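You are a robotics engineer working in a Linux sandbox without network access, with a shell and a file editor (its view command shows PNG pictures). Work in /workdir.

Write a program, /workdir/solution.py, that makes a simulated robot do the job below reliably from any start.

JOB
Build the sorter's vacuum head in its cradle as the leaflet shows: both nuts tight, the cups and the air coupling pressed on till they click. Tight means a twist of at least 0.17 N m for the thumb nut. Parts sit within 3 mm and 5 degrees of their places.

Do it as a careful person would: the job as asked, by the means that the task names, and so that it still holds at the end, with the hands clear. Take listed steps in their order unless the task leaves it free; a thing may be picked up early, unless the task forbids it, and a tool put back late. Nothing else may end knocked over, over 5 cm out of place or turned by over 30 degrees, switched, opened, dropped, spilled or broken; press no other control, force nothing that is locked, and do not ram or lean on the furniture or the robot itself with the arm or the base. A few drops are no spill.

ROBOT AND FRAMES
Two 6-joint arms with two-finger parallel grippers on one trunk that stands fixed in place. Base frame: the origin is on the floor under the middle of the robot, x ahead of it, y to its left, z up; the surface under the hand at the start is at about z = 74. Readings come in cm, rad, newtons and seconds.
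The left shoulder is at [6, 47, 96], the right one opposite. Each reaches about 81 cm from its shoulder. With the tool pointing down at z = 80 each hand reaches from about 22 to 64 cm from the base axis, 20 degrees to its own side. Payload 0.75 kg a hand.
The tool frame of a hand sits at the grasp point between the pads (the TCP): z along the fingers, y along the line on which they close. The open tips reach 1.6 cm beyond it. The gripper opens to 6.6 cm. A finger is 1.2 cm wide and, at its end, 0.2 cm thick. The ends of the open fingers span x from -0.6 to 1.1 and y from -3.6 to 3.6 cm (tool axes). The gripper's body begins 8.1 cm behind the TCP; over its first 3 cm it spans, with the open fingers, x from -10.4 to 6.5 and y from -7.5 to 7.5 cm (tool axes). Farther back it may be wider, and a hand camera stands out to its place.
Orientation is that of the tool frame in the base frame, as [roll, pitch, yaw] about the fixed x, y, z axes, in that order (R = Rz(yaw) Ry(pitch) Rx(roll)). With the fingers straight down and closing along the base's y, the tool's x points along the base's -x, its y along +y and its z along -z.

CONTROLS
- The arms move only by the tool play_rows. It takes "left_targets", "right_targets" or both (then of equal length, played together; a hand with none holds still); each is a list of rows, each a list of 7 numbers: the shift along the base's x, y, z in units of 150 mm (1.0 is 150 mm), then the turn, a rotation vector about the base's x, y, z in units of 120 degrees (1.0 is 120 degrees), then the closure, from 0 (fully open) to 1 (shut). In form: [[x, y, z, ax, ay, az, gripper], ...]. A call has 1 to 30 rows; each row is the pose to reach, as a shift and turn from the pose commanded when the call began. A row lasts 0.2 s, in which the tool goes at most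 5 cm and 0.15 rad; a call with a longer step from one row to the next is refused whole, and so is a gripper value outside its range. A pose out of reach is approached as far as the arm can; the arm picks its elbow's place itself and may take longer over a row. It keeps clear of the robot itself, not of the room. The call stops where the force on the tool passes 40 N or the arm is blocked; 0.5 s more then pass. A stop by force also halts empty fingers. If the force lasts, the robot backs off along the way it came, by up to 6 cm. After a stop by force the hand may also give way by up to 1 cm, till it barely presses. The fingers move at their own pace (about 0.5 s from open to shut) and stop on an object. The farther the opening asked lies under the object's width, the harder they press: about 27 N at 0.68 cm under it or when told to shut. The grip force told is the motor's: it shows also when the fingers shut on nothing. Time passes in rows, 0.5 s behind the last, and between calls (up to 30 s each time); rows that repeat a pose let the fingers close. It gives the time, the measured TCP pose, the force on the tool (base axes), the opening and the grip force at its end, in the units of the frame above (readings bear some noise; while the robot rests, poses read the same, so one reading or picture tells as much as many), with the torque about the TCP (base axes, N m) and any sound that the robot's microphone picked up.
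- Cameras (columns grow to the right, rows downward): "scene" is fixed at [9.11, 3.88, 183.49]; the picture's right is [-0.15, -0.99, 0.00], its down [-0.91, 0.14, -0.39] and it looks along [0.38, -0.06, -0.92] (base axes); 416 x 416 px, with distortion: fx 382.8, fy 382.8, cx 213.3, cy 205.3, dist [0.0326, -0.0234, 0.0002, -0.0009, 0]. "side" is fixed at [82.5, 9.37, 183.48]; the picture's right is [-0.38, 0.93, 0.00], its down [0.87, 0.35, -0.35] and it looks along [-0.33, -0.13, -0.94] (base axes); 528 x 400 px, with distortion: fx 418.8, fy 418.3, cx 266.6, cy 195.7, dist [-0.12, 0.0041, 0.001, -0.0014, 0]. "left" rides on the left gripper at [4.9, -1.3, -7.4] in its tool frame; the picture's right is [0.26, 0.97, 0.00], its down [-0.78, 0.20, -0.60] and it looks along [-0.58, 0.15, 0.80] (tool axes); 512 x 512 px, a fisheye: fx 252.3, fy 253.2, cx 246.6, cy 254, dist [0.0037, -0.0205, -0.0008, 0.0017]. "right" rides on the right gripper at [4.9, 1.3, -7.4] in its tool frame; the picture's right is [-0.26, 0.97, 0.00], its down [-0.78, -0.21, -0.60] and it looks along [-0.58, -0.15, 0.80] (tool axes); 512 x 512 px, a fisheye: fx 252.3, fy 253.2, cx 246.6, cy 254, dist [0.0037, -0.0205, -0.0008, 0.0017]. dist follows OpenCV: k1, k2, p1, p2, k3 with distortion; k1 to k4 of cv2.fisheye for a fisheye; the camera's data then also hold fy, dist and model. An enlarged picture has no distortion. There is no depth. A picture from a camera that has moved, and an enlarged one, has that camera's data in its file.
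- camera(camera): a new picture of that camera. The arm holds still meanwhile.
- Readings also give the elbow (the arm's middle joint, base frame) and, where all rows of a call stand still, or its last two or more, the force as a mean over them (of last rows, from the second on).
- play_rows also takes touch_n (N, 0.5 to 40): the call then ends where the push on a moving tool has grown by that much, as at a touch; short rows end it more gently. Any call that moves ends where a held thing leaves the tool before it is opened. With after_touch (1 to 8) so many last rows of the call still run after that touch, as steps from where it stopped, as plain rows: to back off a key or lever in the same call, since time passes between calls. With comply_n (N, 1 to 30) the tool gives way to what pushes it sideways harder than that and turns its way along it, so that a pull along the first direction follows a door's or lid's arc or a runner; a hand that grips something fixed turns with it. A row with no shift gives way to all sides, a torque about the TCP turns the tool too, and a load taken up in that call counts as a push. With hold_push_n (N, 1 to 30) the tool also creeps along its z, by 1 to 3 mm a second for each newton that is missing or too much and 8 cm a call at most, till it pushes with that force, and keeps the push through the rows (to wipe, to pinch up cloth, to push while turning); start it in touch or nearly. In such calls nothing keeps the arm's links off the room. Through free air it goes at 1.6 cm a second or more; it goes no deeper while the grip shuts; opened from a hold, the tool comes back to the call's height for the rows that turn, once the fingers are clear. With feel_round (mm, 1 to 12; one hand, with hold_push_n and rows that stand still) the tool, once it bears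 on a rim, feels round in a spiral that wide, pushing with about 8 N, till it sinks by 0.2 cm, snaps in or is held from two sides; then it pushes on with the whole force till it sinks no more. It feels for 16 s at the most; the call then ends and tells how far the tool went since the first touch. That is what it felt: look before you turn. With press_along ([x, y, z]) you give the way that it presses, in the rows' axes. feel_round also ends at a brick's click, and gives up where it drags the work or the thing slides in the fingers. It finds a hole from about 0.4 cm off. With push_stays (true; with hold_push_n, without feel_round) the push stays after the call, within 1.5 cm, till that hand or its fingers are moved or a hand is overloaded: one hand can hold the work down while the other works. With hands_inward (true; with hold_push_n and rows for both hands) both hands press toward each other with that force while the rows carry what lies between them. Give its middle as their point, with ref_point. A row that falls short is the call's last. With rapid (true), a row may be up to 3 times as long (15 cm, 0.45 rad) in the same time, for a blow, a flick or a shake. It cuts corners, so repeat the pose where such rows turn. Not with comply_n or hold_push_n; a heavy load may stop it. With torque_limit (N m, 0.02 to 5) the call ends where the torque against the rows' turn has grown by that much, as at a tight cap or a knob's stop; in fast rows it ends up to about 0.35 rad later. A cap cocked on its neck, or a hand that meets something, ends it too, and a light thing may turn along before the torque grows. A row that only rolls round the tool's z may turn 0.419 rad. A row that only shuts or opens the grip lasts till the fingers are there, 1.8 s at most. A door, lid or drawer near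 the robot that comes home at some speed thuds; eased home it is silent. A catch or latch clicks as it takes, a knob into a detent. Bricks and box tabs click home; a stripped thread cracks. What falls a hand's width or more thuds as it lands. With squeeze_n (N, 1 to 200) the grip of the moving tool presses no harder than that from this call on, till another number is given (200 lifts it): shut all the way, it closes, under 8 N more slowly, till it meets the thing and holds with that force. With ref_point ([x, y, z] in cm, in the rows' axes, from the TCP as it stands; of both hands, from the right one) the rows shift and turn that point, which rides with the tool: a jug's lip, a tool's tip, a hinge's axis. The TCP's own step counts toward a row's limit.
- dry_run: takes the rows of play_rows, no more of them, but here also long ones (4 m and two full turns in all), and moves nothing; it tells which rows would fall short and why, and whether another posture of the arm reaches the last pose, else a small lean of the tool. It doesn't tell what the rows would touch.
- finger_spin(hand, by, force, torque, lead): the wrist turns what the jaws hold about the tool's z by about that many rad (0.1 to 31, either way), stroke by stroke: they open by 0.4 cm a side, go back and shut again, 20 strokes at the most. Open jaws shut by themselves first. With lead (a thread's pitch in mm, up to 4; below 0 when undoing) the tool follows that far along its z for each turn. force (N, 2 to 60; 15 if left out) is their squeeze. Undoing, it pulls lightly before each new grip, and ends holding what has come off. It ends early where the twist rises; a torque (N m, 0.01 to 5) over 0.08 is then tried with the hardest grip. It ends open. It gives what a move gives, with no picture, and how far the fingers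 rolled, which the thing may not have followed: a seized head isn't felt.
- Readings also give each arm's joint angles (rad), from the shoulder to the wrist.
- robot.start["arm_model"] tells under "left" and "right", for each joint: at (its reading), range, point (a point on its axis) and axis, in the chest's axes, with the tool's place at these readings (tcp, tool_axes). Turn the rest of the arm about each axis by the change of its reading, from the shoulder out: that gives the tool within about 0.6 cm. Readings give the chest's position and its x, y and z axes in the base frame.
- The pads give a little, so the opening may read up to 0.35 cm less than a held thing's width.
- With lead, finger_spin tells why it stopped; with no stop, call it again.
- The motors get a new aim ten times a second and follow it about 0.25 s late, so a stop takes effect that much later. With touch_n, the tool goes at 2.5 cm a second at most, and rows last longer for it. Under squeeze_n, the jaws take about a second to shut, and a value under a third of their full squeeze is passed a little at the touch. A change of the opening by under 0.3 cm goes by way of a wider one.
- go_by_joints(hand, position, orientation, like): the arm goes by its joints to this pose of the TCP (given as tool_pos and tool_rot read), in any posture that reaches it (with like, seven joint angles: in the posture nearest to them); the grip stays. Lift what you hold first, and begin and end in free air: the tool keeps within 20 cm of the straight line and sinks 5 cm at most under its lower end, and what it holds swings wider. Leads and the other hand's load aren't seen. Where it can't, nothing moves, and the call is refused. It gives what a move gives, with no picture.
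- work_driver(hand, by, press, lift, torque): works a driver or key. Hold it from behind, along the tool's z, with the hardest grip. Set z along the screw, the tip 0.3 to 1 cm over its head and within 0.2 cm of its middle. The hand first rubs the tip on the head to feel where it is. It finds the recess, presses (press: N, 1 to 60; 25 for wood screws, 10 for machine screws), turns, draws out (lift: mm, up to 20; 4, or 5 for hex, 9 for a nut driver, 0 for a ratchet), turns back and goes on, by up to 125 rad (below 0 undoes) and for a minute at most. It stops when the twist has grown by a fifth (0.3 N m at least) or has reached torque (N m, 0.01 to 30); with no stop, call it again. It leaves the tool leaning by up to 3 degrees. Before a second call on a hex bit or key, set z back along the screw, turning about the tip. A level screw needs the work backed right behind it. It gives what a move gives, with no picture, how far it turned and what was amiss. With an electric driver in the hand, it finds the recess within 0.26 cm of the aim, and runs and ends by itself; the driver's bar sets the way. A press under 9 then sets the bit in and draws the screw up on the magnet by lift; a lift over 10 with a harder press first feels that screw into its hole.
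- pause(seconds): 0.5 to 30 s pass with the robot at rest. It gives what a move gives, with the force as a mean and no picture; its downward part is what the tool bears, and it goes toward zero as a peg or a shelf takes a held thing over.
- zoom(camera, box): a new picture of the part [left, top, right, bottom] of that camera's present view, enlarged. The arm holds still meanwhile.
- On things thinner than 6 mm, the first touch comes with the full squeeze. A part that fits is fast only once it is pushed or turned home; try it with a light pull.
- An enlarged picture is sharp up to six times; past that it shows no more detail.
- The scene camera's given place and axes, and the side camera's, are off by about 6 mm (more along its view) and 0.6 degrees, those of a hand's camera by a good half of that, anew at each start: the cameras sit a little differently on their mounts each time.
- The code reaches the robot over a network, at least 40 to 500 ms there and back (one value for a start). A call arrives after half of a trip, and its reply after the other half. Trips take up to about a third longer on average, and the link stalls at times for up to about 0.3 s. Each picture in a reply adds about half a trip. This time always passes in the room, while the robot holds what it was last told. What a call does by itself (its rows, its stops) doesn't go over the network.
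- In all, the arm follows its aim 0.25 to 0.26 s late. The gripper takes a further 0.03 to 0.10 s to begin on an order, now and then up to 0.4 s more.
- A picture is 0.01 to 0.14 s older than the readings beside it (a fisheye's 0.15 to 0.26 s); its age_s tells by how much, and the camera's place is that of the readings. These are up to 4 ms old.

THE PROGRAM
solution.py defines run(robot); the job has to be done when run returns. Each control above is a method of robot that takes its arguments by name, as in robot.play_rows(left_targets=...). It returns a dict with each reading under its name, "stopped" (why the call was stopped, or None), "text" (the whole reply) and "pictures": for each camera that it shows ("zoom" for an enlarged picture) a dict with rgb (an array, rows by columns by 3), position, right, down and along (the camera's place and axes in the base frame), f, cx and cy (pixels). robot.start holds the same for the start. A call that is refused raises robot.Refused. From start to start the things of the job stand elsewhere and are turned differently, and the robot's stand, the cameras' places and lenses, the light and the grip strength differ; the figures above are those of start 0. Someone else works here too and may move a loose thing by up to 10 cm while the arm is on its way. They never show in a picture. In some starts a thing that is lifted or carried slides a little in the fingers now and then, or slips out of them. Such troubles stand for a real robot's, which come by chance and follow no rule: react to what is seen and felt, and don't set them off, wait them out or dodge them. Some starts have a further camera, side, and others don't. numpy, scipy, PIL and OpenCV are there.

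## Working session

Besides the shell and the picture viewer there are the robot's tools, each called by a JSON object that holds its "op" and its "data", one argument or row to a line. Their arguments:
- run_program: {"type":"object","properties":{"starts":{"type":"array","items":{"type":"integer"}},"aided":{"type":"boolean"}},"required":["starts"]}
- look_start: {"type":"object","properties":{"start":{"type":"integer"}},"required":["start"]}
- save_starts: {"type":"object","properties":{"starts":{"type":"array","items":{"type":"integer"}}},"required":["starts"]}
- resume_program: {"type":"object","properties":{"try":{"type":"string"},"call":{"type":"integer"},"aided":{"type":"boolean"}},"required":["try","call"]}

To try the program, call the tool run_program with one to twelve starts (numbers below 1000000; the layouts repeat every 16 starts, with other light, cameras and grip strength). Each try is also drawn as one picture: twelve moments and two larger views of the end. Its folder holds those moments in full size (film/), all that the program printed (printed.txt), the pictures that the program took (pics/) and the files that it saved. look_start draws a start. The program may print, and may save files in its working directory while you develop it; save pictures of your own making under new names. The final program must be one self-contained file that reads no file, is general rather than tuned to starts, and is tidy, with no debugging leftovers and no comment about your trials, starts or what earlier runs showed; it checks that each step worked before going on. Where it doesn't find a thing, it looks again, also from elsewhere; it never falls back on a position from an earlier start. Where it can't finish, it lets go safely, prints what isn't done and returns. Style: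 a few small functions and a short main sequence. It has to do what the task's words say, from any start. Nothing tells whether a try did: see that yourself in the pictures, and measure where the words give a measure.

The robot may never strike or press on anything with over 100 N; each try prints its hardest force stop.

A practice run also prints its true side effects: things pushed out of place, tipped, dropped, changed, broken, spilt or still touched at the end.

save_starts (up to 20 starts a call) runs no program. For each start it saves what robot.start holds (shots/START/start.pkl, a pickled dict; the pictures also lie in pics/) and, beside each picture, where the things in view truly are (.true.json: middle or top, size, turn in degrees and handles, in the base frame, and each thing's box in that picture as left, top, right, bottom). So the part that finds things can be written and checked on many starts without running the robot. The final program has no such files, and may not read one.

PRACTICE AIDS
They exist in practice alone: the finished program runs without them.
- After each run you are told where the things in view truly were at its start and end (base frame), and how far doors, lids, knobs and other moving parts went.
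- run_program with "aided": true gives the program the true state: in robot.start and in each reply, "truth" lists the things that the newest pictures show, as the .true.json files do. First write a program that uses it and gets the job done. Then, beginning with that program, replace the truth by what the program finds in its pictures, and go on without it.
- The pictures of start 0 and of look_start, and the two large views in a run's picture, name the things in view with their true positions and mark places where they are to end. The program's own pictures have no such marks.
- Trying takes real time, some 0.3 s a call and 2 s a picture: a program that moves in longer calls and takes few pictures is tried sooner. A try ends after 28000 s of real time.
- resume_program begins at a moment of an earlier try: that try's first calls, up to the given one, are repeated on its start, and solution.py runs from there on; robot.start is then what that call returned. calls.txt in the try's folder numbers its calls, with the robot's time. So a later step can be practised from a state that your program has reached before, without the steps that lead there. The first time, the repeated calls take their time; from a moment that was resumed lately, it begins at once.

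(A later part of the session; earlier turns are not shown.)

```bash
cd /workdir && wc -l kin.py vis.py things.py see.py arm.py plan.py job.py dbg.py && cat job.py
```

```text
  100 kin.py
  241 vis.py
  138 things.py
  108 see.py
  243 arm.py
  110 plan.py
  501 job.py
   82 dbg.py
 1523 total


# ---------------------------------------------------------------- handling a part

# rise: how far above its seat a part first meets it; push: in newtons; clicks: whether it snaps home;
# enough: from how far above its goal it drops home when let go; slack: how far above its seat it may be seen then.
Fit = collections.namedtuple('Fit', 'rise push clicks enough slack')
FITS = {'block': Fit(1.42, 8, False, 1.2, 0.22), 'coupling': Fit(1.2, 12, True, 0, 0.22),
        'stem': Fit(1.8, 7, False, 1.2, 0.5), 'keeper': Fit(4.0, 6, False, 2.8, 0.3),
        'nut': Fit(1.1, 6, False, 0.5, 1.05), 'cup': Fit(1.2, 14, True, 0, 0.22)}
THREAD = 0.6


def likely_poses(view, part, others):
    """How a part may rest, each pose with a bonus: as it was known, and the ways that suit its silhouette."""
    guesses = []
    fits = spot(view, part.name, others, part.middle, 2.5, 0.08) if part.round else []
    for score, pose in fits:
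        if score > max(0.2, fits[0][0] - 0.4) and all(pose[:3, 2] @ other[:3, 2] < 0.6 for _, other in guesses):
            guesses.append((0.4 * (score - fits[0][0]), pose))
    return [(0.06, part.pose), *guesses[:4]]


def inspect(arm, part, things):
    """Measure how a loose part rests, from close by."""
    others, view = without(things, part), arm.look(carry(part.pose, part.points) if part.round else None, 55)
    away, results = unit((part.at - view.pose[:3, 3]) * [1, 1, 0]), []
    for bonus, guess in likely_poses(view, part, others):
        up = guess[2, :3] ** 2
        for shift in (0, -0.4, 0.4):
            fix = locate([view], part.solids, frame(shift * away) @ guess, [*(0.7 - 0.6 * up), *(0.015 + 0.1 * up)], others, 0.8)
            lies_in_something = up[2] < 0.5 and clearance(carry(fix.pose, part.points), others) < -0.4
            results.append((fix.share + bonus - 0.3 * lies_in_something, fix.pose))
            if fix.share > 0.9:
                break
    share, pose = max(results, key=lambda result: result[0])
    note('inspect', part.name, show(wgap(part.pose, pose)), ' '.join('%.2f%s' % (s, 'LU^'[[0, -1, 1].index(round(p[2, 2]))]) for s, p in sorted(results, key=lambda r: -r[0])[:5])); snap([view], [(part.solids, pose)], 'inspect')  #D
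    if share < 0.5:
        raise Trouble(f'the {part.name} is not where it was')
    part.pose = pose


def take(arm, part, stance, grasp):
    """Grip a part and lift it; gives its frame in the tool's."""
    pose = stance @ grasp
    pose = raised(pose, max(0, TABLE + 0.05 - carry(pose, hand_points(0))[:, 2].min()))
    arm.grip(part.span + 1.4, squeeze_n=200)
    arm.slide(raised(pose, HOVER))
    arm.lower(pose)
    say(arm, 'down', pose)  #D
    arm.grip(0)
    say(arm, 'shut', pose)  #D
    if not 0.55 * part.width < arm.width < part.span + 0.3:
        raise Trouble(f'the fingers missed the {part.name}')
    held = inv(arm.pose) @ stance
    held[1, 3] = 0
    arm.slide(raised(pose, HOVER + 1))
    arm.weigh()
    return held


def check_grip(arm, part):
    if arm.width < 0.4 * part.width:
        raise Trouble(f'the {part.name} slipped out of the fingers')


def bring(arm, part, held, pose, things):
    arm.travel(pose @ inv(held), without(things, part), carry(held, part.points))
    check_grip(arm, part)


def let_go(arm, part):
    arm.load[:] = 0
    arm.relax()
    arm.grip(max(arm.width, part.width) + 0.8)
    arm.slide(raised(arm.goal, HOVER))
    arm.grip(6.6)


def put_down(arm, part, held, pose, things):
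    bring(arm, part, held, raised(pose, HOVER), things)
    arm.lower(raised(pose, -0.1) @ inv(held))
    say(arm, 'put', pose @ inv(held))  #D
    let_go(arm, part)


def lay_aside(arm, part, held, things):
    """Put a held part down on a free stretch of the table."""
    others = without(things, part)
    options = [hold for pose in rests(part, others) for hold in holds([arm], part, pose, others, 1.0, [inv(held)]).values()]
    if options:
        put_down(arm, part, held, min(options, key=lambda option: option[0])[1], things)


# ---------------------------------------------------------------- fitting a part, under the eyes of both hands

def watch(arm, seat, things):
    """Bring a hand to where its camera sees a seat from the side."""
    towards = heading(arm.hand, seat[:3, 3])
    arm.travel(frame(seat[:3, 3] + rz(np.radians(towards)) @ [-17, 0, 10.5], lean(towards, 20)), things)


def stereo(arms, part, seat, things):
    """Both hands' pictures of a part and its seat, their places corrected by what is built so far."""
    built = [thing for thing in things if thing.fixed and thing.name in FITS and thing is not part] or things[:1]
    solids = [Placed(solid, inv(seat) @ thing.pose) for thing in built for solid in thing.solids]
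    around = np.vstack([carry(part.pose, part.points), carry(seat, list(itertools.product((-2, 2), (-2, 2), (-2, 2))))])
    views = [arm.look(around if part.round else None, 15) for arm in arms]
    for view, other in zip(views, arms[::-1]):
        view.screens.append((whole_fingers(other.width), other.pose))
        seen = locate([view], solids, seat, [0.15] * 3 + [0.002] * 3, [part], 0.5, 0.12)
        note('   base %.2f' % seen.share, show(wgap(seat, seen.pose)))  #D
        if seen.share > 0.4:
            view.move(seat @ inv(seen.pose))
    _built[:] = solids, seat  #D
    return views, built


def best_fix(views, part, guesses, spread, things, reach):
    fix = max((locate(views, part.solids, guess, spread, things, reach) for guess in guesses), key=lambda fix: fix.share)
    snap(views, [(part.solids, fix.pose), tuple(_built)], 'measure')  #D
    return fix


def holding(arm, held, pose):
    """The tool pose that brings a held part to a pose, set as straight as the arm's reach allows."""
    goal = pose @ inv(held)
    swing = rotvec(arm.goal[:3, :3] @ goal[:3, :3].T)
    poses = [frame(pose[:3, 3], turn(part * swing) @ pose[:3, :3]) @ inv(held) for part in np.linspace(0, 1, 11)]
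    return next((pose for pose in poses if arm.reaches(pose) and arm.reaches(raised(pose, -1.5))), poses[-1])


def line_up(arms, part, held, pose, seat, things):
    """Hold a part at a pose, and measure how it sits in the fingers until that is settled."""
    arm = arms[0]
    slip = [0.4, 0.15, 0.4, 0.03, 0.12, 0.005] if part.round else [0.5, 0.15, 0.3, 0.03, 0.1, 0.015]
    for _ in range(3):
        check_grip(arm, part)
        part.pose = arm.pose @ held
        views, built = stereo(arms, part, seat, things)
        fix = best_fix(views, part, [part.pose], slip, built, 0.8)
        if fix.share < 0.7:
            shifts = [frame(PINCH + [x, 0, z], ry(a)) @ frame(-PINCH) for x, z in ((0, 0), (0, 0.8), (-0.8, 0), (0.8, 0))
                      for a in np.arange(-2, 3) * (0.25 if part.round else 0.1)]
            fix = best_fix(views, part, [arm.pose @ shift @ held for shift in shifts], slip, built, 0.6)
        change, held = gap(held, inv(arm.pose) @ fix.pose), inv(arm.pose) @ fix.pose
        note('line_up %.2f' % fix.share, show(change))  #D
        if fix.share < 0.4:
            raise Trouble(f'the {part.name} has shifted in the fingers')
        if norm(change[:3]) < 0.6 and norm(change[3:]) < 0.07:
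            break
        arm.slide(holding(arm, held, pose))
    return held


def press(arm, part, feel):
    """Press the held part down, if asked feeling for the way in; tells whether it clicked."""
    rise, push = FITS[part.name][:2]
    arm.sounds = ''
    arm.ways = np.clip((ik(arm.hand, raised(arm.goal, -1)) - ik(arm.hand, arm.goal)) / 0.005, -1, 1)
    arm.turning = ik(arm.hand, arm.goal)
    if feel:
        arm.play([arm.goal] * 3, hold_push_n=push, press_along=[0, 0, -1], feel_round=3)
    else:
        arm.play([arm.goal] * int(6 + 3 * rise), hold_push_n=push, press_along=[0, 0, -1])
    check_grip(arm, part)
    return 'snap' in arm.sounds or 'click' in arm.sounds


def insert(arms, part, held, seat, things):
    """Bring a held part into its seat. It comes down on a slant, so that no joint stands still in its friction,
    and a little short, since pressing makes the arm reach out."""
    arm, (rise, _, clicks, enough, _) = arms[0], FITS[part.name]
    outward = rz(np.radians(heading(arm.hand, seat[:3, 3])))
    far, near, rim = (frame(outward @ [-0.1 - 0.4 * up, 0.35 * SIDE[arm.hand] * up, up + rise + 0.2]) @ seat for up in (3, 1.3, 0))
    bring(arm, part, held, far, things)
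    watch(arms[1], seat, without(things, part))
    for attempt in range(6):
        held = line_up(arms, part, held, far, seat, things)
        arm.slide(holding(arm, held, near), stride=1.0)
        arm.weigh()
        arm.slide(holding(arm, held, rim), stride=1.0)
        say_part(arm, 'near', held, raised(seat, rise + 0.2))  #D
        clicked = press(arm, part, feel=(attempt + clicks) % 2)
        say_part(arm, 'pressed', held, seat)  #D
        height = (arm.pose @ held - seat)[2, 3]
        if clicked if clicks else height < enough:
            part.pose = seat
            return
        arm.slide(raised(arm.goal, rise + 1 - height))
        arm.slide(holding(arm, held, far))
    raise Trouble(f'the {part.name} does not go in')


def find_at_seat(arms, part, seat, things):
    """Measure a part that sits in or on its seat; tells whether it is there."""
    part.pose = raised(seat, 0.3)
    views, built = stereo(arms, part, seat, things)
    guesses = [raised(seat, z) for z in np.arange(0, FITS[part.name].rise + 0.8, 0.5)]
    part.pose, share, _ = best_fix(views, part, guesses, [0.2, 0.2, 0.3, 0.04, 0.04, 0.005], built, 0.35)
    note('seated', part.name, '%.2f' % share, show(gap(seat, part.pose)))  #D
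    return share > 0.5


def sits(part, seat, slack=None):
    off = gap(seat, part.pose)
    return norm(off[:2]) < 0.3 and off[2] < (slack or FITS[part.name].slack) and norm(off[3:5]) < 0.08


# ---------------------------------------------------------------- turning a nut

def nut_hold(arm, seat, roll):
    """The tool pose that rolls about a nut's middle, as upright as the arm can be without stretching fully."""
    at = seat[:3, 3] + 1.8 * UP
    poses = [frame(at, lean(heading(arm.hand, at), tilt) @ rz(roll)) @ frame(-0.9 * UP) for tilt in range(6, 16)]
    return next((pose for pose in poses if arm.reaches(pose, 0.02) and ik(arm.hand, pose)[2] > 0.62), poses[-1])


def straddle(arm, seat, roll):
    """Open the fingers and set them round the nut anew."""
    arm.grip(3.5)
    arm.slide(raised(arm.goal, max(0, (nut_hold(arm, seat, roll) - arm.goal)[2, 3] + 2)))
    arm.roll(roll - ik(arm.hand, arm.goal)[5])
    arm.slide(raised(nut_hold(arm, seat, roll), 2))
    arm.lower(nut_hold(arm, seat, roll))
    arm.ways[:5] = 0
    say(arm, 'straddle', arm.goal)  #D


def run_down(arm, seat):
    """Turn a nut with light strokes until the twist rises or the fingers ride off it."""
    straddle(arm, seat, -1.3)
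    for stroke in range(30):
        arm.grip(0, squeeze_n=10)
        if arm.width < 1.5:
            raise Trouble('the fingers missed the nut')
        stopped = arm.roll(2.6, 0.2, torque_limit=0.22)
        say(arm, 'stroke %d twist %.2f' % (stroke, arm.twist), arm.goal, arm.last)  #D
        if stopped or arm.twist > 0.17 or arm.width < 2.15:
            return
        arm.grip(3.5)
        arm.roll(-2.6)
        arm.weigh([0.5] * 5 + [0])
    raise Trouble('the nut does not run down')


def firm_up(arm, seat):
    """Twist a nut in small steps with a hard grip; gives the twists that it held out against."""
    straddle(arm, seat, -0.4)
    arm.grip(0, squeeze_n=24)
    twists = []
    while len(twists) < 14 and sum(twist > 0.42 for twist in twists) < 3 and not arm.roll(0.05) and arm.width > 2:
        twists.append(arm.twist)
    note('firm', np.round(twists, 2))  #D
    arm.relax()
    return twists


def tighten(arm, nut, seat, things):
    """The twist asked for is 0.17 N m; friction and noise add to the readings, so these must be about twice that."""
    arm.travel(raised(nut_hold(arm, seat, -1.3), 2.5), without(things, nut))
    twists, firm = [], []
    for _ in range(8):
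        if max(twists, default=0) < 0.25:
            run_down(arm, seat)
        twists = firm_up(arm, seat)
        firm += [twist for twist in twists if twist > 0.3]
        if len(firm) >= 8 or sum(twist > 0.36 for twist in firm) >= 3:
            return let_go(arm, nut)
    raise Trouble('the nut does not get tight')


# ---------------------------------------------------------------- the work bench

TRIES = 7
LOOSE = ['keeper', 'block', 'coupling'] + 4 * ['stem'] + 4 * ['cup'] + 2 * ['nut']


class Bench:
    """The robot, and what it knows of the things in front of it."""

    def __init__(self, robot):
        self.arms, self.things = [Arm(robot, hand) for hand in SIDE], []
        self.cameras = [Camera(robot, name) for name in ('scene', 'side') if name in robot.start['pictures']]

    def named(self, name, fixed=True):
        return [thing for thing in self.things if thing.name == name and thing.fixed == fixed]

    def clear(self, but=None):
        for arm in without(self.arms, but):
            arm.park(self.things)

    def room_sights(self):
        wide = [(camera.look(), np.array([55, 0]), 45) for camera in self.cameras]
        return wide, [(camera.look(square(near, 16), 6), np.array(near), 16)
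                      for camera in self.cameras for near in itertools.product((38, 70), (-48, -16, 16, 48))]

    def hand_sights(self):
        sights = []
        for arm in self.arms:
            for x, y in ((38, 40), (62, 36), (50, 16), (36, 8)):
                near = np.array([x, y * SIDE[arm.hand], TABLE])
                arm.travel(aimed(arm, near, 26, 0, 15, 0), self.things, margin=6)
                sights.append((arm.look(), near, 20))
            arm.park(self.things)
        return sights

    def set_up(self, troubles):
        """Find the cradle, and by it correct the arms and the cameras."""
        self.clear()
        for arm in self.arms:
            find_mount(arm)
        fits = [find('cradle', [(camera.look(), np.array([55, 0]), 45)], []) for camera in self.cameras]
        cradle, score = max(fits, key=lambda fit: fit[1])
        if score < 0.5 or troubles % 2:
            cradle, score = find('cradle', self.hand_sights(), [])
        if score < 0.4:
            raise Trouble('the cradle is not to be seen')
        cradle = Thing('cradle', calibrate(self.arms, cradle.pose))
        for camera, (seen, score) in zip(self.cameras, fits):
            camera.shift += (cradle.at - seen.at) * (score > 0.5)
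        note('cradle', cradle.at, [c.shift for c in self.cameras], [np.degrees(a.offsets).round(1) for a in self.arms])  #D
        cradle.fixed, self.things = True, [cradle]
        self.survey()
        return cradle

    def survey(self, needed=None, doubt=False):
        """Find all loose parts anew; the hands look too where the room's cameras leave doubt."""
        self.clear()
        wide, near = self.room_sights()
        if not self.sort_out(wide, near, needed) or doubt:
            sights = self.hand_sights()
            self.sort_out(wide + sights, near + sights, needed)

    def sort_out(self, wide, near, needed):
        """Find the parts in the sights; tells whether the ones needed were found."""
        self.things = [thing for thing in self.things if thing.fixed]
        wanted, missing = collections.Counter(LOOSE) - collections.Counter(thing.name for thing in self.things), set()
        self.furnish('leaflet', wide, carry(self.things[0].pose, (0, 25, 0)), 16)
        for name in wanted.elements():
            part, score = find(name, wide if KINDS[name].slant is None else near, self.things)
            note('found', name, part.at, '%.2f' % score, 'up %.1f' % part.pose[2, 2], 'yaw %.0f' % np.degrees(np.arctan2(part.pose[1, 0], part.pose[0, 0])))  #D
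            if score < 0.42:
                missing.add(name)
                continue
            self.things.append(part)
            if name == 'keeper' and not self.named('stand'):
                self.things.append(Thing('stand', part.pose))
                self.things[-1].fixed = True
            if name == 'stem':
                self.furnish('rack', wide, part.at, 12)
        return needed not in missing if needed else not missing

    def furnish(self, name, wide, near, half):
        """Find something that stays where it is, unless it is known already."""
        if not self.named(name):
            thing, score = find(name, [(view, near, half) for view, _, _ in wide], self.things)
            note('furnish', name, thing.at, '%.2f' % score)  #D
            thing.fixed = True
            if score > 0.45:
                self.things.append(thing)

    def back_off(self):
        """Open the hands, lift them and take them out of the way."""
        for arm in sorted(self.arms, key=lambda arm: arm.closure):
            for _ in range(3):
                try:
                    arm.load[:] = 0
                    if arm.closure:
                        arm.grip(min(arm.width + 1, 6.6), squeeze_n=200)
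                        arm.slide(raised(arm.goal, 4))
                        arm.grip(6.6)
                    arm.park(self.things)
                    break
                except Trouble as trouble:
                    print(trouble)

    def tipped(self, seat):
        """The block's seat, tipped towards the robot as far as the left arm needs to reach it."""
        grasp = grasps(Thing('block', seat))[0]
        poses = [seat @ frame((0, -1.8, 0), turn([a, 0, 0])) @ frame((0, 1.8, 0)) for a in np.radians(np.arange(11))]
        return next((pose for pose in poses if self.arms[0].reaches(pose @ grasp, 0.01)), poses[-1])

    def move(self, parts, seat):
        """Take one of the parts a leg further towards its seat; gives the part, and whether it has got there."""
        goal = self.tipped(seat) if parts[0].name == 'block' else raised(seat, THREAD * (parts[0].name == 'nut'))
        part, (_, arm, grasp, source, target), last = route(self.arms, parts, goal, self.things)
        note('route', part.name, part.at, arm.hand, 'tilt %.0f' % np.degrees(np.arccos(-(source @ grasp)[2, 2])), np.degrees(ik(arm.hand, source @ grasp)).round(), '->', target[:3, 3], np.degrees(ik(arm.hand, target @ grasp)).round(), last, '%.1f' % _)  #D
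        self.clear(but=arm)
        arm.travel(raised(source @ grasp, HOVER), self.things)
        inspect(arm, part, self.things)
        stance = min(stances(part, part.pose), key=lambda stance: norm(gap(source, stance)[3:]))
        off = gap(source, stance)
        if norm(off[:3]) > 1.2 or norm(off[3:]) > 0.25 or not arm.reaches(stance @ grasp):
            return part, False
        held = take(arm, part, stance, grasp)
        if not last:
            put_down(arm, part, held, target, self.things)
            part.pose = target @ inv(stance) @ part.pose
            return part, False
        try:
            insert([arm, *without(self.arms, arm)], part, held, target, self.things)
        except Trouble:
            if arm.width > 0.4 * part.width:
                self.clear(but=arm)
                arm.slide(raised(arm.goal, 3))
                lay_aside(arm, part, held, self.things)
            raise
        let_go(arm, part)
        return part, True

    def deliver(self, parts, seat):
        """Bring one of the parts to its seat."""
        for _ in range(8):
            part, there = self.move(parts, seat)
            if there and not find_at_seat(self.arms, part, seat, self.things):
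                raise Trouble(f'the {part.name} is not to be seen at its place')
            if there and sits(part, seat):
                return part
            parts = [part]
        raise Trouble(f'the {part.name} does not get to its place')

    def screw_down(self, nut, seat):
        arm = min(self.arms, key=lambda arm: norm(nut.at - shoulder(arm.hand)))
        watch(without(self.arms, arm)[0], seat, self.things)
        tighten(arm, nut, seat, self.things)
        if not (find_at_seat(self.arms, nut, seat, self.things) and sits(nut, seat, 0.22)):
            raise Trouble('the nut is not down on the keeper')

    def recover(self, name, seat, doubt):
        """Look where things are after a trouble; gives the part that is at the seat, if there is one."""
        part = Thing(name, seat)
        for arm in self.arms:
            watch(arm, seat, self.things)
        if not find_at_seat(self.arms, part, seat, self.things):
            return self.survey(name, doubt)
        part.fixed = True
        self.things.append(part)
        self.survey()
        part.fixed = False
        return part

    def mount(self, troubles, name, seat):
        part = troubles and self.recover(name, seat, doubt=troubles > 2)
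        if not self.named(name, fixed=False):
            raise Trouble(f'no {name} is to be seen')
        if not part or FITS[name].clicks or not sits(part, seat):
            part = self.deliver([part] if part else self.named(name, fixed=False), seat)
        if name == 'nut':
            self.screw_down(part, seat)
        part.pose, part.fixed = part.pose if name == 'block' else seat, True
        return part

    def persist(self, step, *arguments):
        """Do a step, backing off and beginning anew after a trouble; the step is told how many there were."""
        for troubles in range(TRIES):
            try:
                return step(troubles, *arguments)
            except Trouble as trouble:
                if troubles == TRIES - 1:
                    raise
                print(f'{trouble}; trying again')
                self.back_off()

    def fit(self, name, base, at):
        """Bring a part of this name to its seat on a base, and see that it is there."""
        return self.persist(self.mount, name, base.pose @ frame(at))


def build(bench):
    cradle = bench.persist(bench.set_up)
    checkpoint(bench, 'setup')  #D
    block = bench.fit('block', cradle, (0, 0, PLATE))
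    checkpoint(bench, 'block')  #D
    bench.fit('coupling', block, (0, PORT, 1.45))
    checkpoint(bench, 'coupling')  #D
    for x in HOLES:
        bench.fit('stem', block, (x, 0, 0.8))
        checkpoint(bench, 'stem')  #D
    bench.fit('keeper', block, (0, 0, BLOCK_TOP))
    checkpoint(bench, 'keeper')  #D
    for x in STUDS:
        bench.fit('nut', block, (x, 0, KEEPER_TOP))
        checkpoint(bench, 'nut')  #D
    for x in HOLES:
        bench.fit('cup', block, (x, 0, 5.4))
        checkpoint(bench, 'cup')  #D


def run(robot):
    robot = Timed(robot)  #D
    bench = Bench(robot)
    try:
        build(bench)
        print('The vacuum head is built.')
    except Trouble as trouble:
        print(f'The vacuum head is not finished: {trouble}.')
    except Enough: pass  #D
    except Exception: import traceback; note(traceback.format_exc()); print('CRASH')  #D
    finally: finish(robot)  #D
    bench.back_off()
```

```bash
cd /workdir && cat arm.py plan.py
```

```text
# ---------------------------------------------------------------- the arms

SAG, FRICTION = np.array([[0, 22, 9, 0, 1, 0], [2, 17, 7, 3, 4, 2]]) / 1000
WRIST_STIFFNESS = 10.4


class Trouble(Exception):
    """A step did not work."""


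def reachable(hand, pose, offsets=0.0, spare=0.0):
    """Whether the joints keep clear of their limits and of the wrist's dead point."""
    q = ik(hand, pose) - offsets
    return q[1] < 1.2 - spare and q[2] > 0.42 and abs(q[3]) < 2.0 and 0.25 < q[4] < 2.1 and abs(q[5]) < 2.9


def spaced(poses, stride, swing):
    """Thin a dense path out to rows that start and end gently."""
    steps = [max(norm(g[:3]) / stride, norm(g[3:]) / swing) for g in map(gap, poses, poses[1:])]
    way = np.r_[0, np.cumsum(steps)]
    count = int(way[-1]) + 2
    pace = np.minimum(np.minimum(np.arange(count) + 1, count - np.arange(count)) / 2, 1)
    return [poses[i] for i in np.minimum(np.searchsorted(way, way[-1] * np.cumsum(pace) / pace.sum() - 1e-9), len(steps))]


def line(start, goal, count=100):
    x = gap(start, goal)
    return [nudged(start, t * x) for t in np.linspace(0, 1, count + 1)]


def subdivided(commands):
    """The commands after the first, with more put in wherever a step is longer than a row may be."""
    for here, there in zip(commands, commands[1:]):
        step = gap(here, there)
        swing = 0.41 if norm(step[:5]) < 1e-4 else 0.14
        yield from line(here, there, int(max(norm(step[:3]) / 4.5, norm(step[3:]) / swing)) + 1)[1:]


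class Arm:
    """An arm and its camera. Poses are true ones: the readings corrected by the joints' offsets."""

    def __init__(self, robot, hand):
        self.robot, self.hand, self.reading = robot, hand, robot.start
        self.offsets, self.load, self.closure = np.zeros(6), np.zeros(6), 0.0
        self.camera, self.sounds = Camera(robot, hand), ''
        self.mount = self.told_mount = inv(tool(hand, robot.start)) @ self.camera.lens.pose
        self.relax()

    @property
    def angles(self):
        return ik(self.hand, tool(self.hand, self.reading)) + self.offsets

    @property
    def pose(self):
        return fk(self.hand, self.angles)

    @property
    def width(self):
        return self.reading[self.hand + '_width']

    @property
    def force(self):
        return np.array(self.reading[self.hand + '_wrist_force'])

    @property
    def twist(self):
        """The torque of the last joint, from how far it lags behind its command."""
        return WRIST_STIFFNESS * (ik(self.hand, self.command) + self.offsets - self.angles)[5]

    def reaches(self, pose, spare=0.0):
        return reachable(self.hand, pose, self.offsets, spare)

    def order(self, pose):
        """The command that brings the soft joints to rest at a pose, allowing for weight and friction."""
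        q = ik(self.hand, pose)
        moving = ((q - self.turning) * self.ways > 0) | (np.abs(q - self.turning) > 0.004)
        self.ways[moving], self.turning[moving] = np.sign(q - self.turning)[moving], q[moving]
        reach = norm((pose[:3, 3] - shoulder(self.hand))[:2]) / 60
        lag = (SAG - FRICTION * self.ways) * [1, reach, 1, 1, 1, 1] + self.load
        self.goal = pose
        return fk(self.hand, q - self.offsets - lag)

    def relax(self):
        """Command the pose that the arm is in: it stops pressing, and later rows start from a known command."""
        self.ways, self.turning = np.zeros(6), self.angles
        self.command = command = self.order(self.pose)
        try:
            self.reading = self.robot.go_by_joints(
                hand=self.hand, position=command[:3, 3].tolist(), like=self.reading[self.hand + '_joint angles'],
                orientation=Rotation.from_matrix(command[:3, :3]).as_euler('xyz').tolist())
        except self.robot.Refused:
            note('relax refused')  #D
            self.command = tool(self.hand, self.reading)

    def play(self, poses, **options):
        """Pass through poses, one a row; gives the reason if it was stopped."""
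        path = list(subdivided([self.command, *map(self.order, poses)]))
        for commands in (path[first:first + 25] for first in range(0, len(path), 25)):
            here, self.command = self.command, commands[-1]
            rows = [[*(c - here)[:3, 3] / 15, *rotvec(c[:3, :3] @ here[:3, :3].T) / np.radians(120), self.closure] for c in commands]
            try:
                self.reading = reply = self.robot.play_rows(**{self.hand + '_targets': np.array(rows).tolist()}, **options)
            except self.robot.Refused as refusal:
                self.relax()
                raise Trouble(f'a move of the {self.hand} arm was refused: {refusal}')
            self.sounds += str(reply.get('heard', ''))
            self.last = reply  #D
            stopped = reply['stopped'] or 'out of reach' in reply['text'] and 'out of reach'
            if stopped or 'hold_push_n' in options:
                self.relax()
                break
        return stopped

    def follow(self, path, stride):
        stopped = self.play(spaced(path, stride, 0.1))
        if stopped:
            raise Trouble(f'the {self.hand} arm did not get there: {stopped}')

    def slide(self, goal, stride=2.0):
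        """Move along a straight line."""
        self.follow(line(self.goal, goal), stride)

    def swing(self, *postures):
        """Move by the joints."""
        starts = (ik(self.hand, self.goal), *postures)
        self.follow([fk(self.hand, q) for a, b in zip(starts, postures) for q in np.linspace(a, b, 200)], 2.6)

    def lower(self, goal):
        """Come down to a pose, taking out the joints' lag on the way."""
        self.slide(raised(goal, min(1.2, (self.goal - goal)[2, 3] / 2)))
        self.weigh()
        self.slide(goal, stride=1.0)

    def roll(self, angle, step=0.4, **options):
        """Turn the last joint alone."""
        count = int(abs(angle) / step) + 1
        return self.play([self.goal @ frame(R=rz(a)) for a in np.linspace(0, angle, count + 1)], **options)

    def travel(self, goal, things, load=(), margin=2.5):
        """Go to a pose, no higher and no further drawn in than the things in the way ask for."""
        points = np.array([*hand_points(self.width), *load])
        start, end = ik(self.hand, self.goal), ik(self.hand, goal)

        def room(q):
            P = carry(fk(self.hand, q), points)
            return min(clearance(P, things), P[:, 2].min() - TABLE)

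        def drawn(q, up, back):
            return np.r_[ik(self.hand, frame(rz(q[0]) @ [-back, 0, up]) @ fk(self.hand, q))[:3], q[3:]]

        margin = min(margin, room(start) - 0.3, room(end) - 0.3)
        for detour in ((0, 0), (3, 0.5), (3, 5), (6, 1.5), (6, 10), (10, 4), (10, 15), (20, 12)):
            stops = [start, drawn(start, *detour), drawn(end, *detour), end]
            if all(room(q) > margin for a, b, n in zip(stops, stops[1:], (5, 18, 5)) for q in np.linspace(a, b, n)):
                break
        self.swing(*stops[1:])

    def park(self, things):
        home = fk(self.hand, [0.3 * SIDE[self.hand], -0.7, 2.15, 0, 1.6, 0])
        if norm(gap(self.goal, home)) > 2:
            self.travel(home, things, margin=6)

    def weigh(self, share=1.0):
        """In free air, take what the joints are off by as due to the load."""
        self.load = np.clip(self.load + share * (self.angles - ik(self.hand, self.goal)), -0.08, 0.08)

    def grip(self, width, **options):
        self.closure = float(np.clip(1 - width / 6.6, 0, 1))
        return self.play([self.goal], **options)

    def look(self, points=None, margin=25):
        """A picture from the hand, enlarged round the given points."""
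        self.camera.lens.pose = self.pose @ self.mount
        view = self.camera.look(points, margin)
        view.angles = ik(self.hand, view.pose @ inv(self.told_mount))
        view.pose = fk(self.hand, view.angles + self.offsets) @ self.mount
        view.screens = [(whole_fingers(self.width), view.pose @ inv(self.mount))]
        return view


def find_mount(arm):
    """Where the camera really sits on the hand, from the outline of the fingers."""
    view = arm.look(carry(arm.pose, [(0.3, y, 1) for y in (-3.6, 3.6)]))
    view.screens = []
    arm.mount = inv(locate([view], fingers(arm.width), arm.pose, [0.4] * 3 + [0.005] * 3, reach=0.9).pose) @ view.pose


def edge_score(view, rows, pose):
    uv, normal = in_picture(view, pose, rows)
    drop = view.colours((uv - 5 * normal)[None])[0] - view.colours((uv + 5 * normal)[None])[0]
    return np.sum(np.clip(np.sum(drop * rows[:, 9:12], axis=1), -30, 60) * view.shows(uv))


def sight_cradle(arm, cradle):
    """Measure the cradle from the hand, which may still be turned some degrees from where it is read."""
    view = arm.look()
    rows = visible_edges(view, CRADLE, cradle, 0.8)
    guesses = [view.pose @ frame(R=turn(t)) @ inv(view.pose) @ cradle for t in itertools.product(np.arange(-0.15, 0.16, 0.03), repeat=3)]
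    guesses.sort(key=lambda guess: -edge_score(view, rows, guess))
    fixes = [locate([view], CRADLE, guess, [3] * 3 + [0.1] * 3, reach=1.8, step=0.4) for guess in guesses[:5]]
    pose, share, information = max(fixes, key=lambda fix: fix.share)
    weight = np.linalg.cholesky(inv(inv(information) + np.diag(np.repeat([0.05, 0.002], 3) ** 2))).T
    return (arm, view.angles, inv(view.pose) @ pose, weight), share


def fit_offsets(arms, sightings, cradle):
    """Set the joints' offsets that explain all sightings of the cradle, and give its place."""
    spread = np.r_[np.tile([0.03, 0.02, 0.03, 0.06, 0.03, 0.06], 2), 2, 2, 0.03]

    def errors_and_place(x):
        for arm, offsets in zip(arms, x[:12].reshape(2, 6)):
            arm.offsets = offsets.copy()
        place = nudged(cradle, np.r_[x[12:14], 0, 0, 0, x[14]])
        errors = [weight @ gap(seen, inv(fk(arm.hand, q + arm.offsets) @ arm.mount) @ place) for arm, q, seen, weight in sightings]
        return np.concatenate([*errors, x / spread]), place

    best = least_squares(lambda x: errors_and_place(x)[0], np.zeros(15), x_scale=spread, loss='soft_l1', f_scale=2)
    return errors_and_place(best.x)[1]


def aimed(arm, target, distance, turned, tilt, roll):
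    """The tool pose that points at a target from a distance."""
    side = SIDE[arm.hand]
    R = lean(heading(arm.hand, target) + turned * side, tilt, roll * side)
    return frame(target - distance * R[:, 2], R)


def calibrate(arms, cradle):
    """Find what each arm's readings are off by, looking at the cradle from several postures."""
    sightings = []
    for arm in arms:
        for posture in ((20, 0, 40, 0), (13, 35, 38, 0), (13, -35, 38, 0), (13, 20, 32, 160)):
            arm.travel(aimed(arm, carry(cradle, (0, 1, 0)), *posture), [], margin=12)
            sighting, share = sight_cradle(arm, cradle)
            note('sight', arm.hand, '%.2f' % share)  #D
            if share > 0.75:
                sightings.append(sighting)
        arm.park([])
        if sum(sighting[0] is arm for sighting in sightings) < 2:
            raise Trouble(f'the {arm.hand} hand does not see the cradle well')
    return fit_offsets(arms, sightings, cradle)


# ---------------------------------------------------------------- choosing grasps and routes

HOVER = 5.0
Leg = collections.namedtuple('Leg', 'cost arm grasp source target')


def grasps(part):
    """Tool poses in a part's frame."""
    if part.round:
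        return [gripped(part.pinch * UP, lean(0, tilt)) for tilt in range(-180, 180, 5)]
    offset, tilt = {'block': (-0.6, 40), 'keeper': (-7.5, 33)}[part.name]
    return [gripped((offset, 0, part.pinch), lean(0, tilt, 180)),
            *(gripped(part.pinch * UP, lean(0, tilt, roll)) for tilt in (-15, 0, 15) for roll in (0, 180))]


def stances(part, pose):
    """The frames of a resting part that a grasp may refer to; the fingers close along their y."""
    if part.anyhow:
        pose = frame(Thing(part.name, pose).middle - part.pinch * UP)
    if not part.round:
        turns = [0, np.pi] if part.name == 'keeper' else [0]
    elif abs(pose[2, 2]) > 0.7:
        turns = np.radians(np.arange(0, 360, 10)) + np.arctan2(pose[0, 1], pose[0, 0])
    else:
        turns = np.array([0, np.pi]) + np.arctan2(pose[2, 1], pose[2, 0])
    return [pose @ frame(R=rz(a)) for a in turns]


def strain(arm, pose):
    """How awkward a tool pose is for an arm."""
    tilt = np.arccos(np.clip(-pose[2, 2], -1, 1))
    if tilt > 1.0 or not (arm.reaches(pose, 0.01) and arm.reaches(raised(pose, HOVER))):
        return np.inf
    q = np.abs(ik(arm.hand, pose) - arm.offsets)
    margins = [q[1] - 1.14, 0.85 - q[2], 0.45 - q[4], q[5] - 2.6]
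    return 0.5 * tilt + 0.15 * q[3] + 0.08 * q[5] + np.maximum(margins, 0) @ [10, 2, 2, 2]


def holds(arms, part, pose, things, play, choice=None):
    """For each arm and grasp that suits a part at a pose: the cost, and the best stance."""
    points, frames, found = hand_points(min(part.span + play, 6.6)), stances(part, pose), {}
    for arm, (index, grasp) in itertools.product(arms, enumerate(choice or grasps(part))):
        best = np.inf
        for cost, stance in sorted(((strain(arm, stance @ grasp), stance) for stance in frames), key=lambda option: option[0]):
            if cost >= best:
                break
            P = carry(stance @ grasp, points)
            room = min(clearance(P, things), (P[:, 2] - TABLE + 1.5 * (points[:, 2] > -1) - 0.3).min(), 1.2)
            if room > 0 and cost + 1.2 - room < best:
                best = cost + 1.2 - room
                found[arm, index] = best, stance
    return found


def free_spots(part, things):
    """Points on free stretches of the table, where a part can be put down to be taken anew."""
    size = norm(part.points, axis=1).max()
    for anchor in ((39, 0), (42, -28), (42, 28)):
        spots = [np.array([anchor[0] + x, anchor[1] + y, TABLE]) for x in range(-6, 7, 3) for y in range(-12, 13, 3)]
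        yield max(spots, key=lambda p: min(clearance(p[None] + UP, things), size + 3) - 0.15 * norm(p[:2] - anchor))


def rests(part, things):
    for at, attitude in itertools.product(free_spots(part, things), attitudes(part.name)[::2 if part.round else 10]):
        pose = frame(at) @ attitude
        pose = raised(pose, TABLE - carry(pose, corners(part.solids))[:, 2].min())
        if clearance(carry(pose, part.points), things) > 1.5:
            yield pose


def easiest(sources, targets, after=0.0):
    """The cheapest leg between two sets of holds."""
    legs = [Leg(sources[key][0] + targets[key][0] + 1.5 + after, *key, sources[key][1], targets[key][1])
            for key in sources if key in targets]
    return min(legs, key=lambda leg: leg.cost, default=Leg(np.inf, None, None, None, None))


def waypoints(arms, part, targets, things):
    """The holds for each way to rest a part on the table, with the cost of going on from there in one or two legs."""
    stops = [holds(arms, part, pose, things, 1.4) for pose in rests(part, things)]
    direct = [(stop, easiest(stop, targets).cost) for stop in stops]
    return [(stop, min(cost, *(easiest(stop, *onward).cost for onward in direct))) for stop, cost in direct]


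def nearer(arms, part, things):
    """The leg that brings a part to the middle of the table as it lies, gripped from any side."""
    part.anyhow, height = True, carry(part.pose, corners(part.solids))[:, 2].min()
    sources = holds(arms, part, part.pose, things, 1.4)
    poses = [frame(at - [*part.middle[:2], height]) @ part.pose for at in free_spots(part, things)]
    return min((easiest(sources, holds(arms, part, pose, things, 1.4)) for pose in poses), key=lambda leg: leg.cost)


def route(arms, parts, goal, things):
    """Choose one of the parts and the first leg of its way to a goal; tell also whether that leg ends there."""
    for part in parts:
        part.anyhow = False
    sources = {part: holds(arms, part, part.pose, without(things, part), 1.4) for part in parts}
    targets = holds(arms, parts[0], goal, without(things, *parts), 0.8)
    options = [(part, easiest(sources[part], targets), True) for part in parts]
    if min(leg.cost for _, leg, _ in options) > 4.5:
        stops = waypoints(arms, parts[0], targets, without(things, parts[0]))
        options += [(part, easiest(sources[part], *stop), False) for part in parts for stop in stops]
    part, leg, last = min(options, key=lambda option: option[1].cost)
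    if leg.cost == np.inf and part.round:
        leg, last = nearer(arms, part, without(things, part)), False
    if leg.cost == np.inf:
        raise Trouble(f'no way to take the {part.name} to its place')
    return part, leg._replace(grasp=grasps(part)[leg.grasp]), last
```

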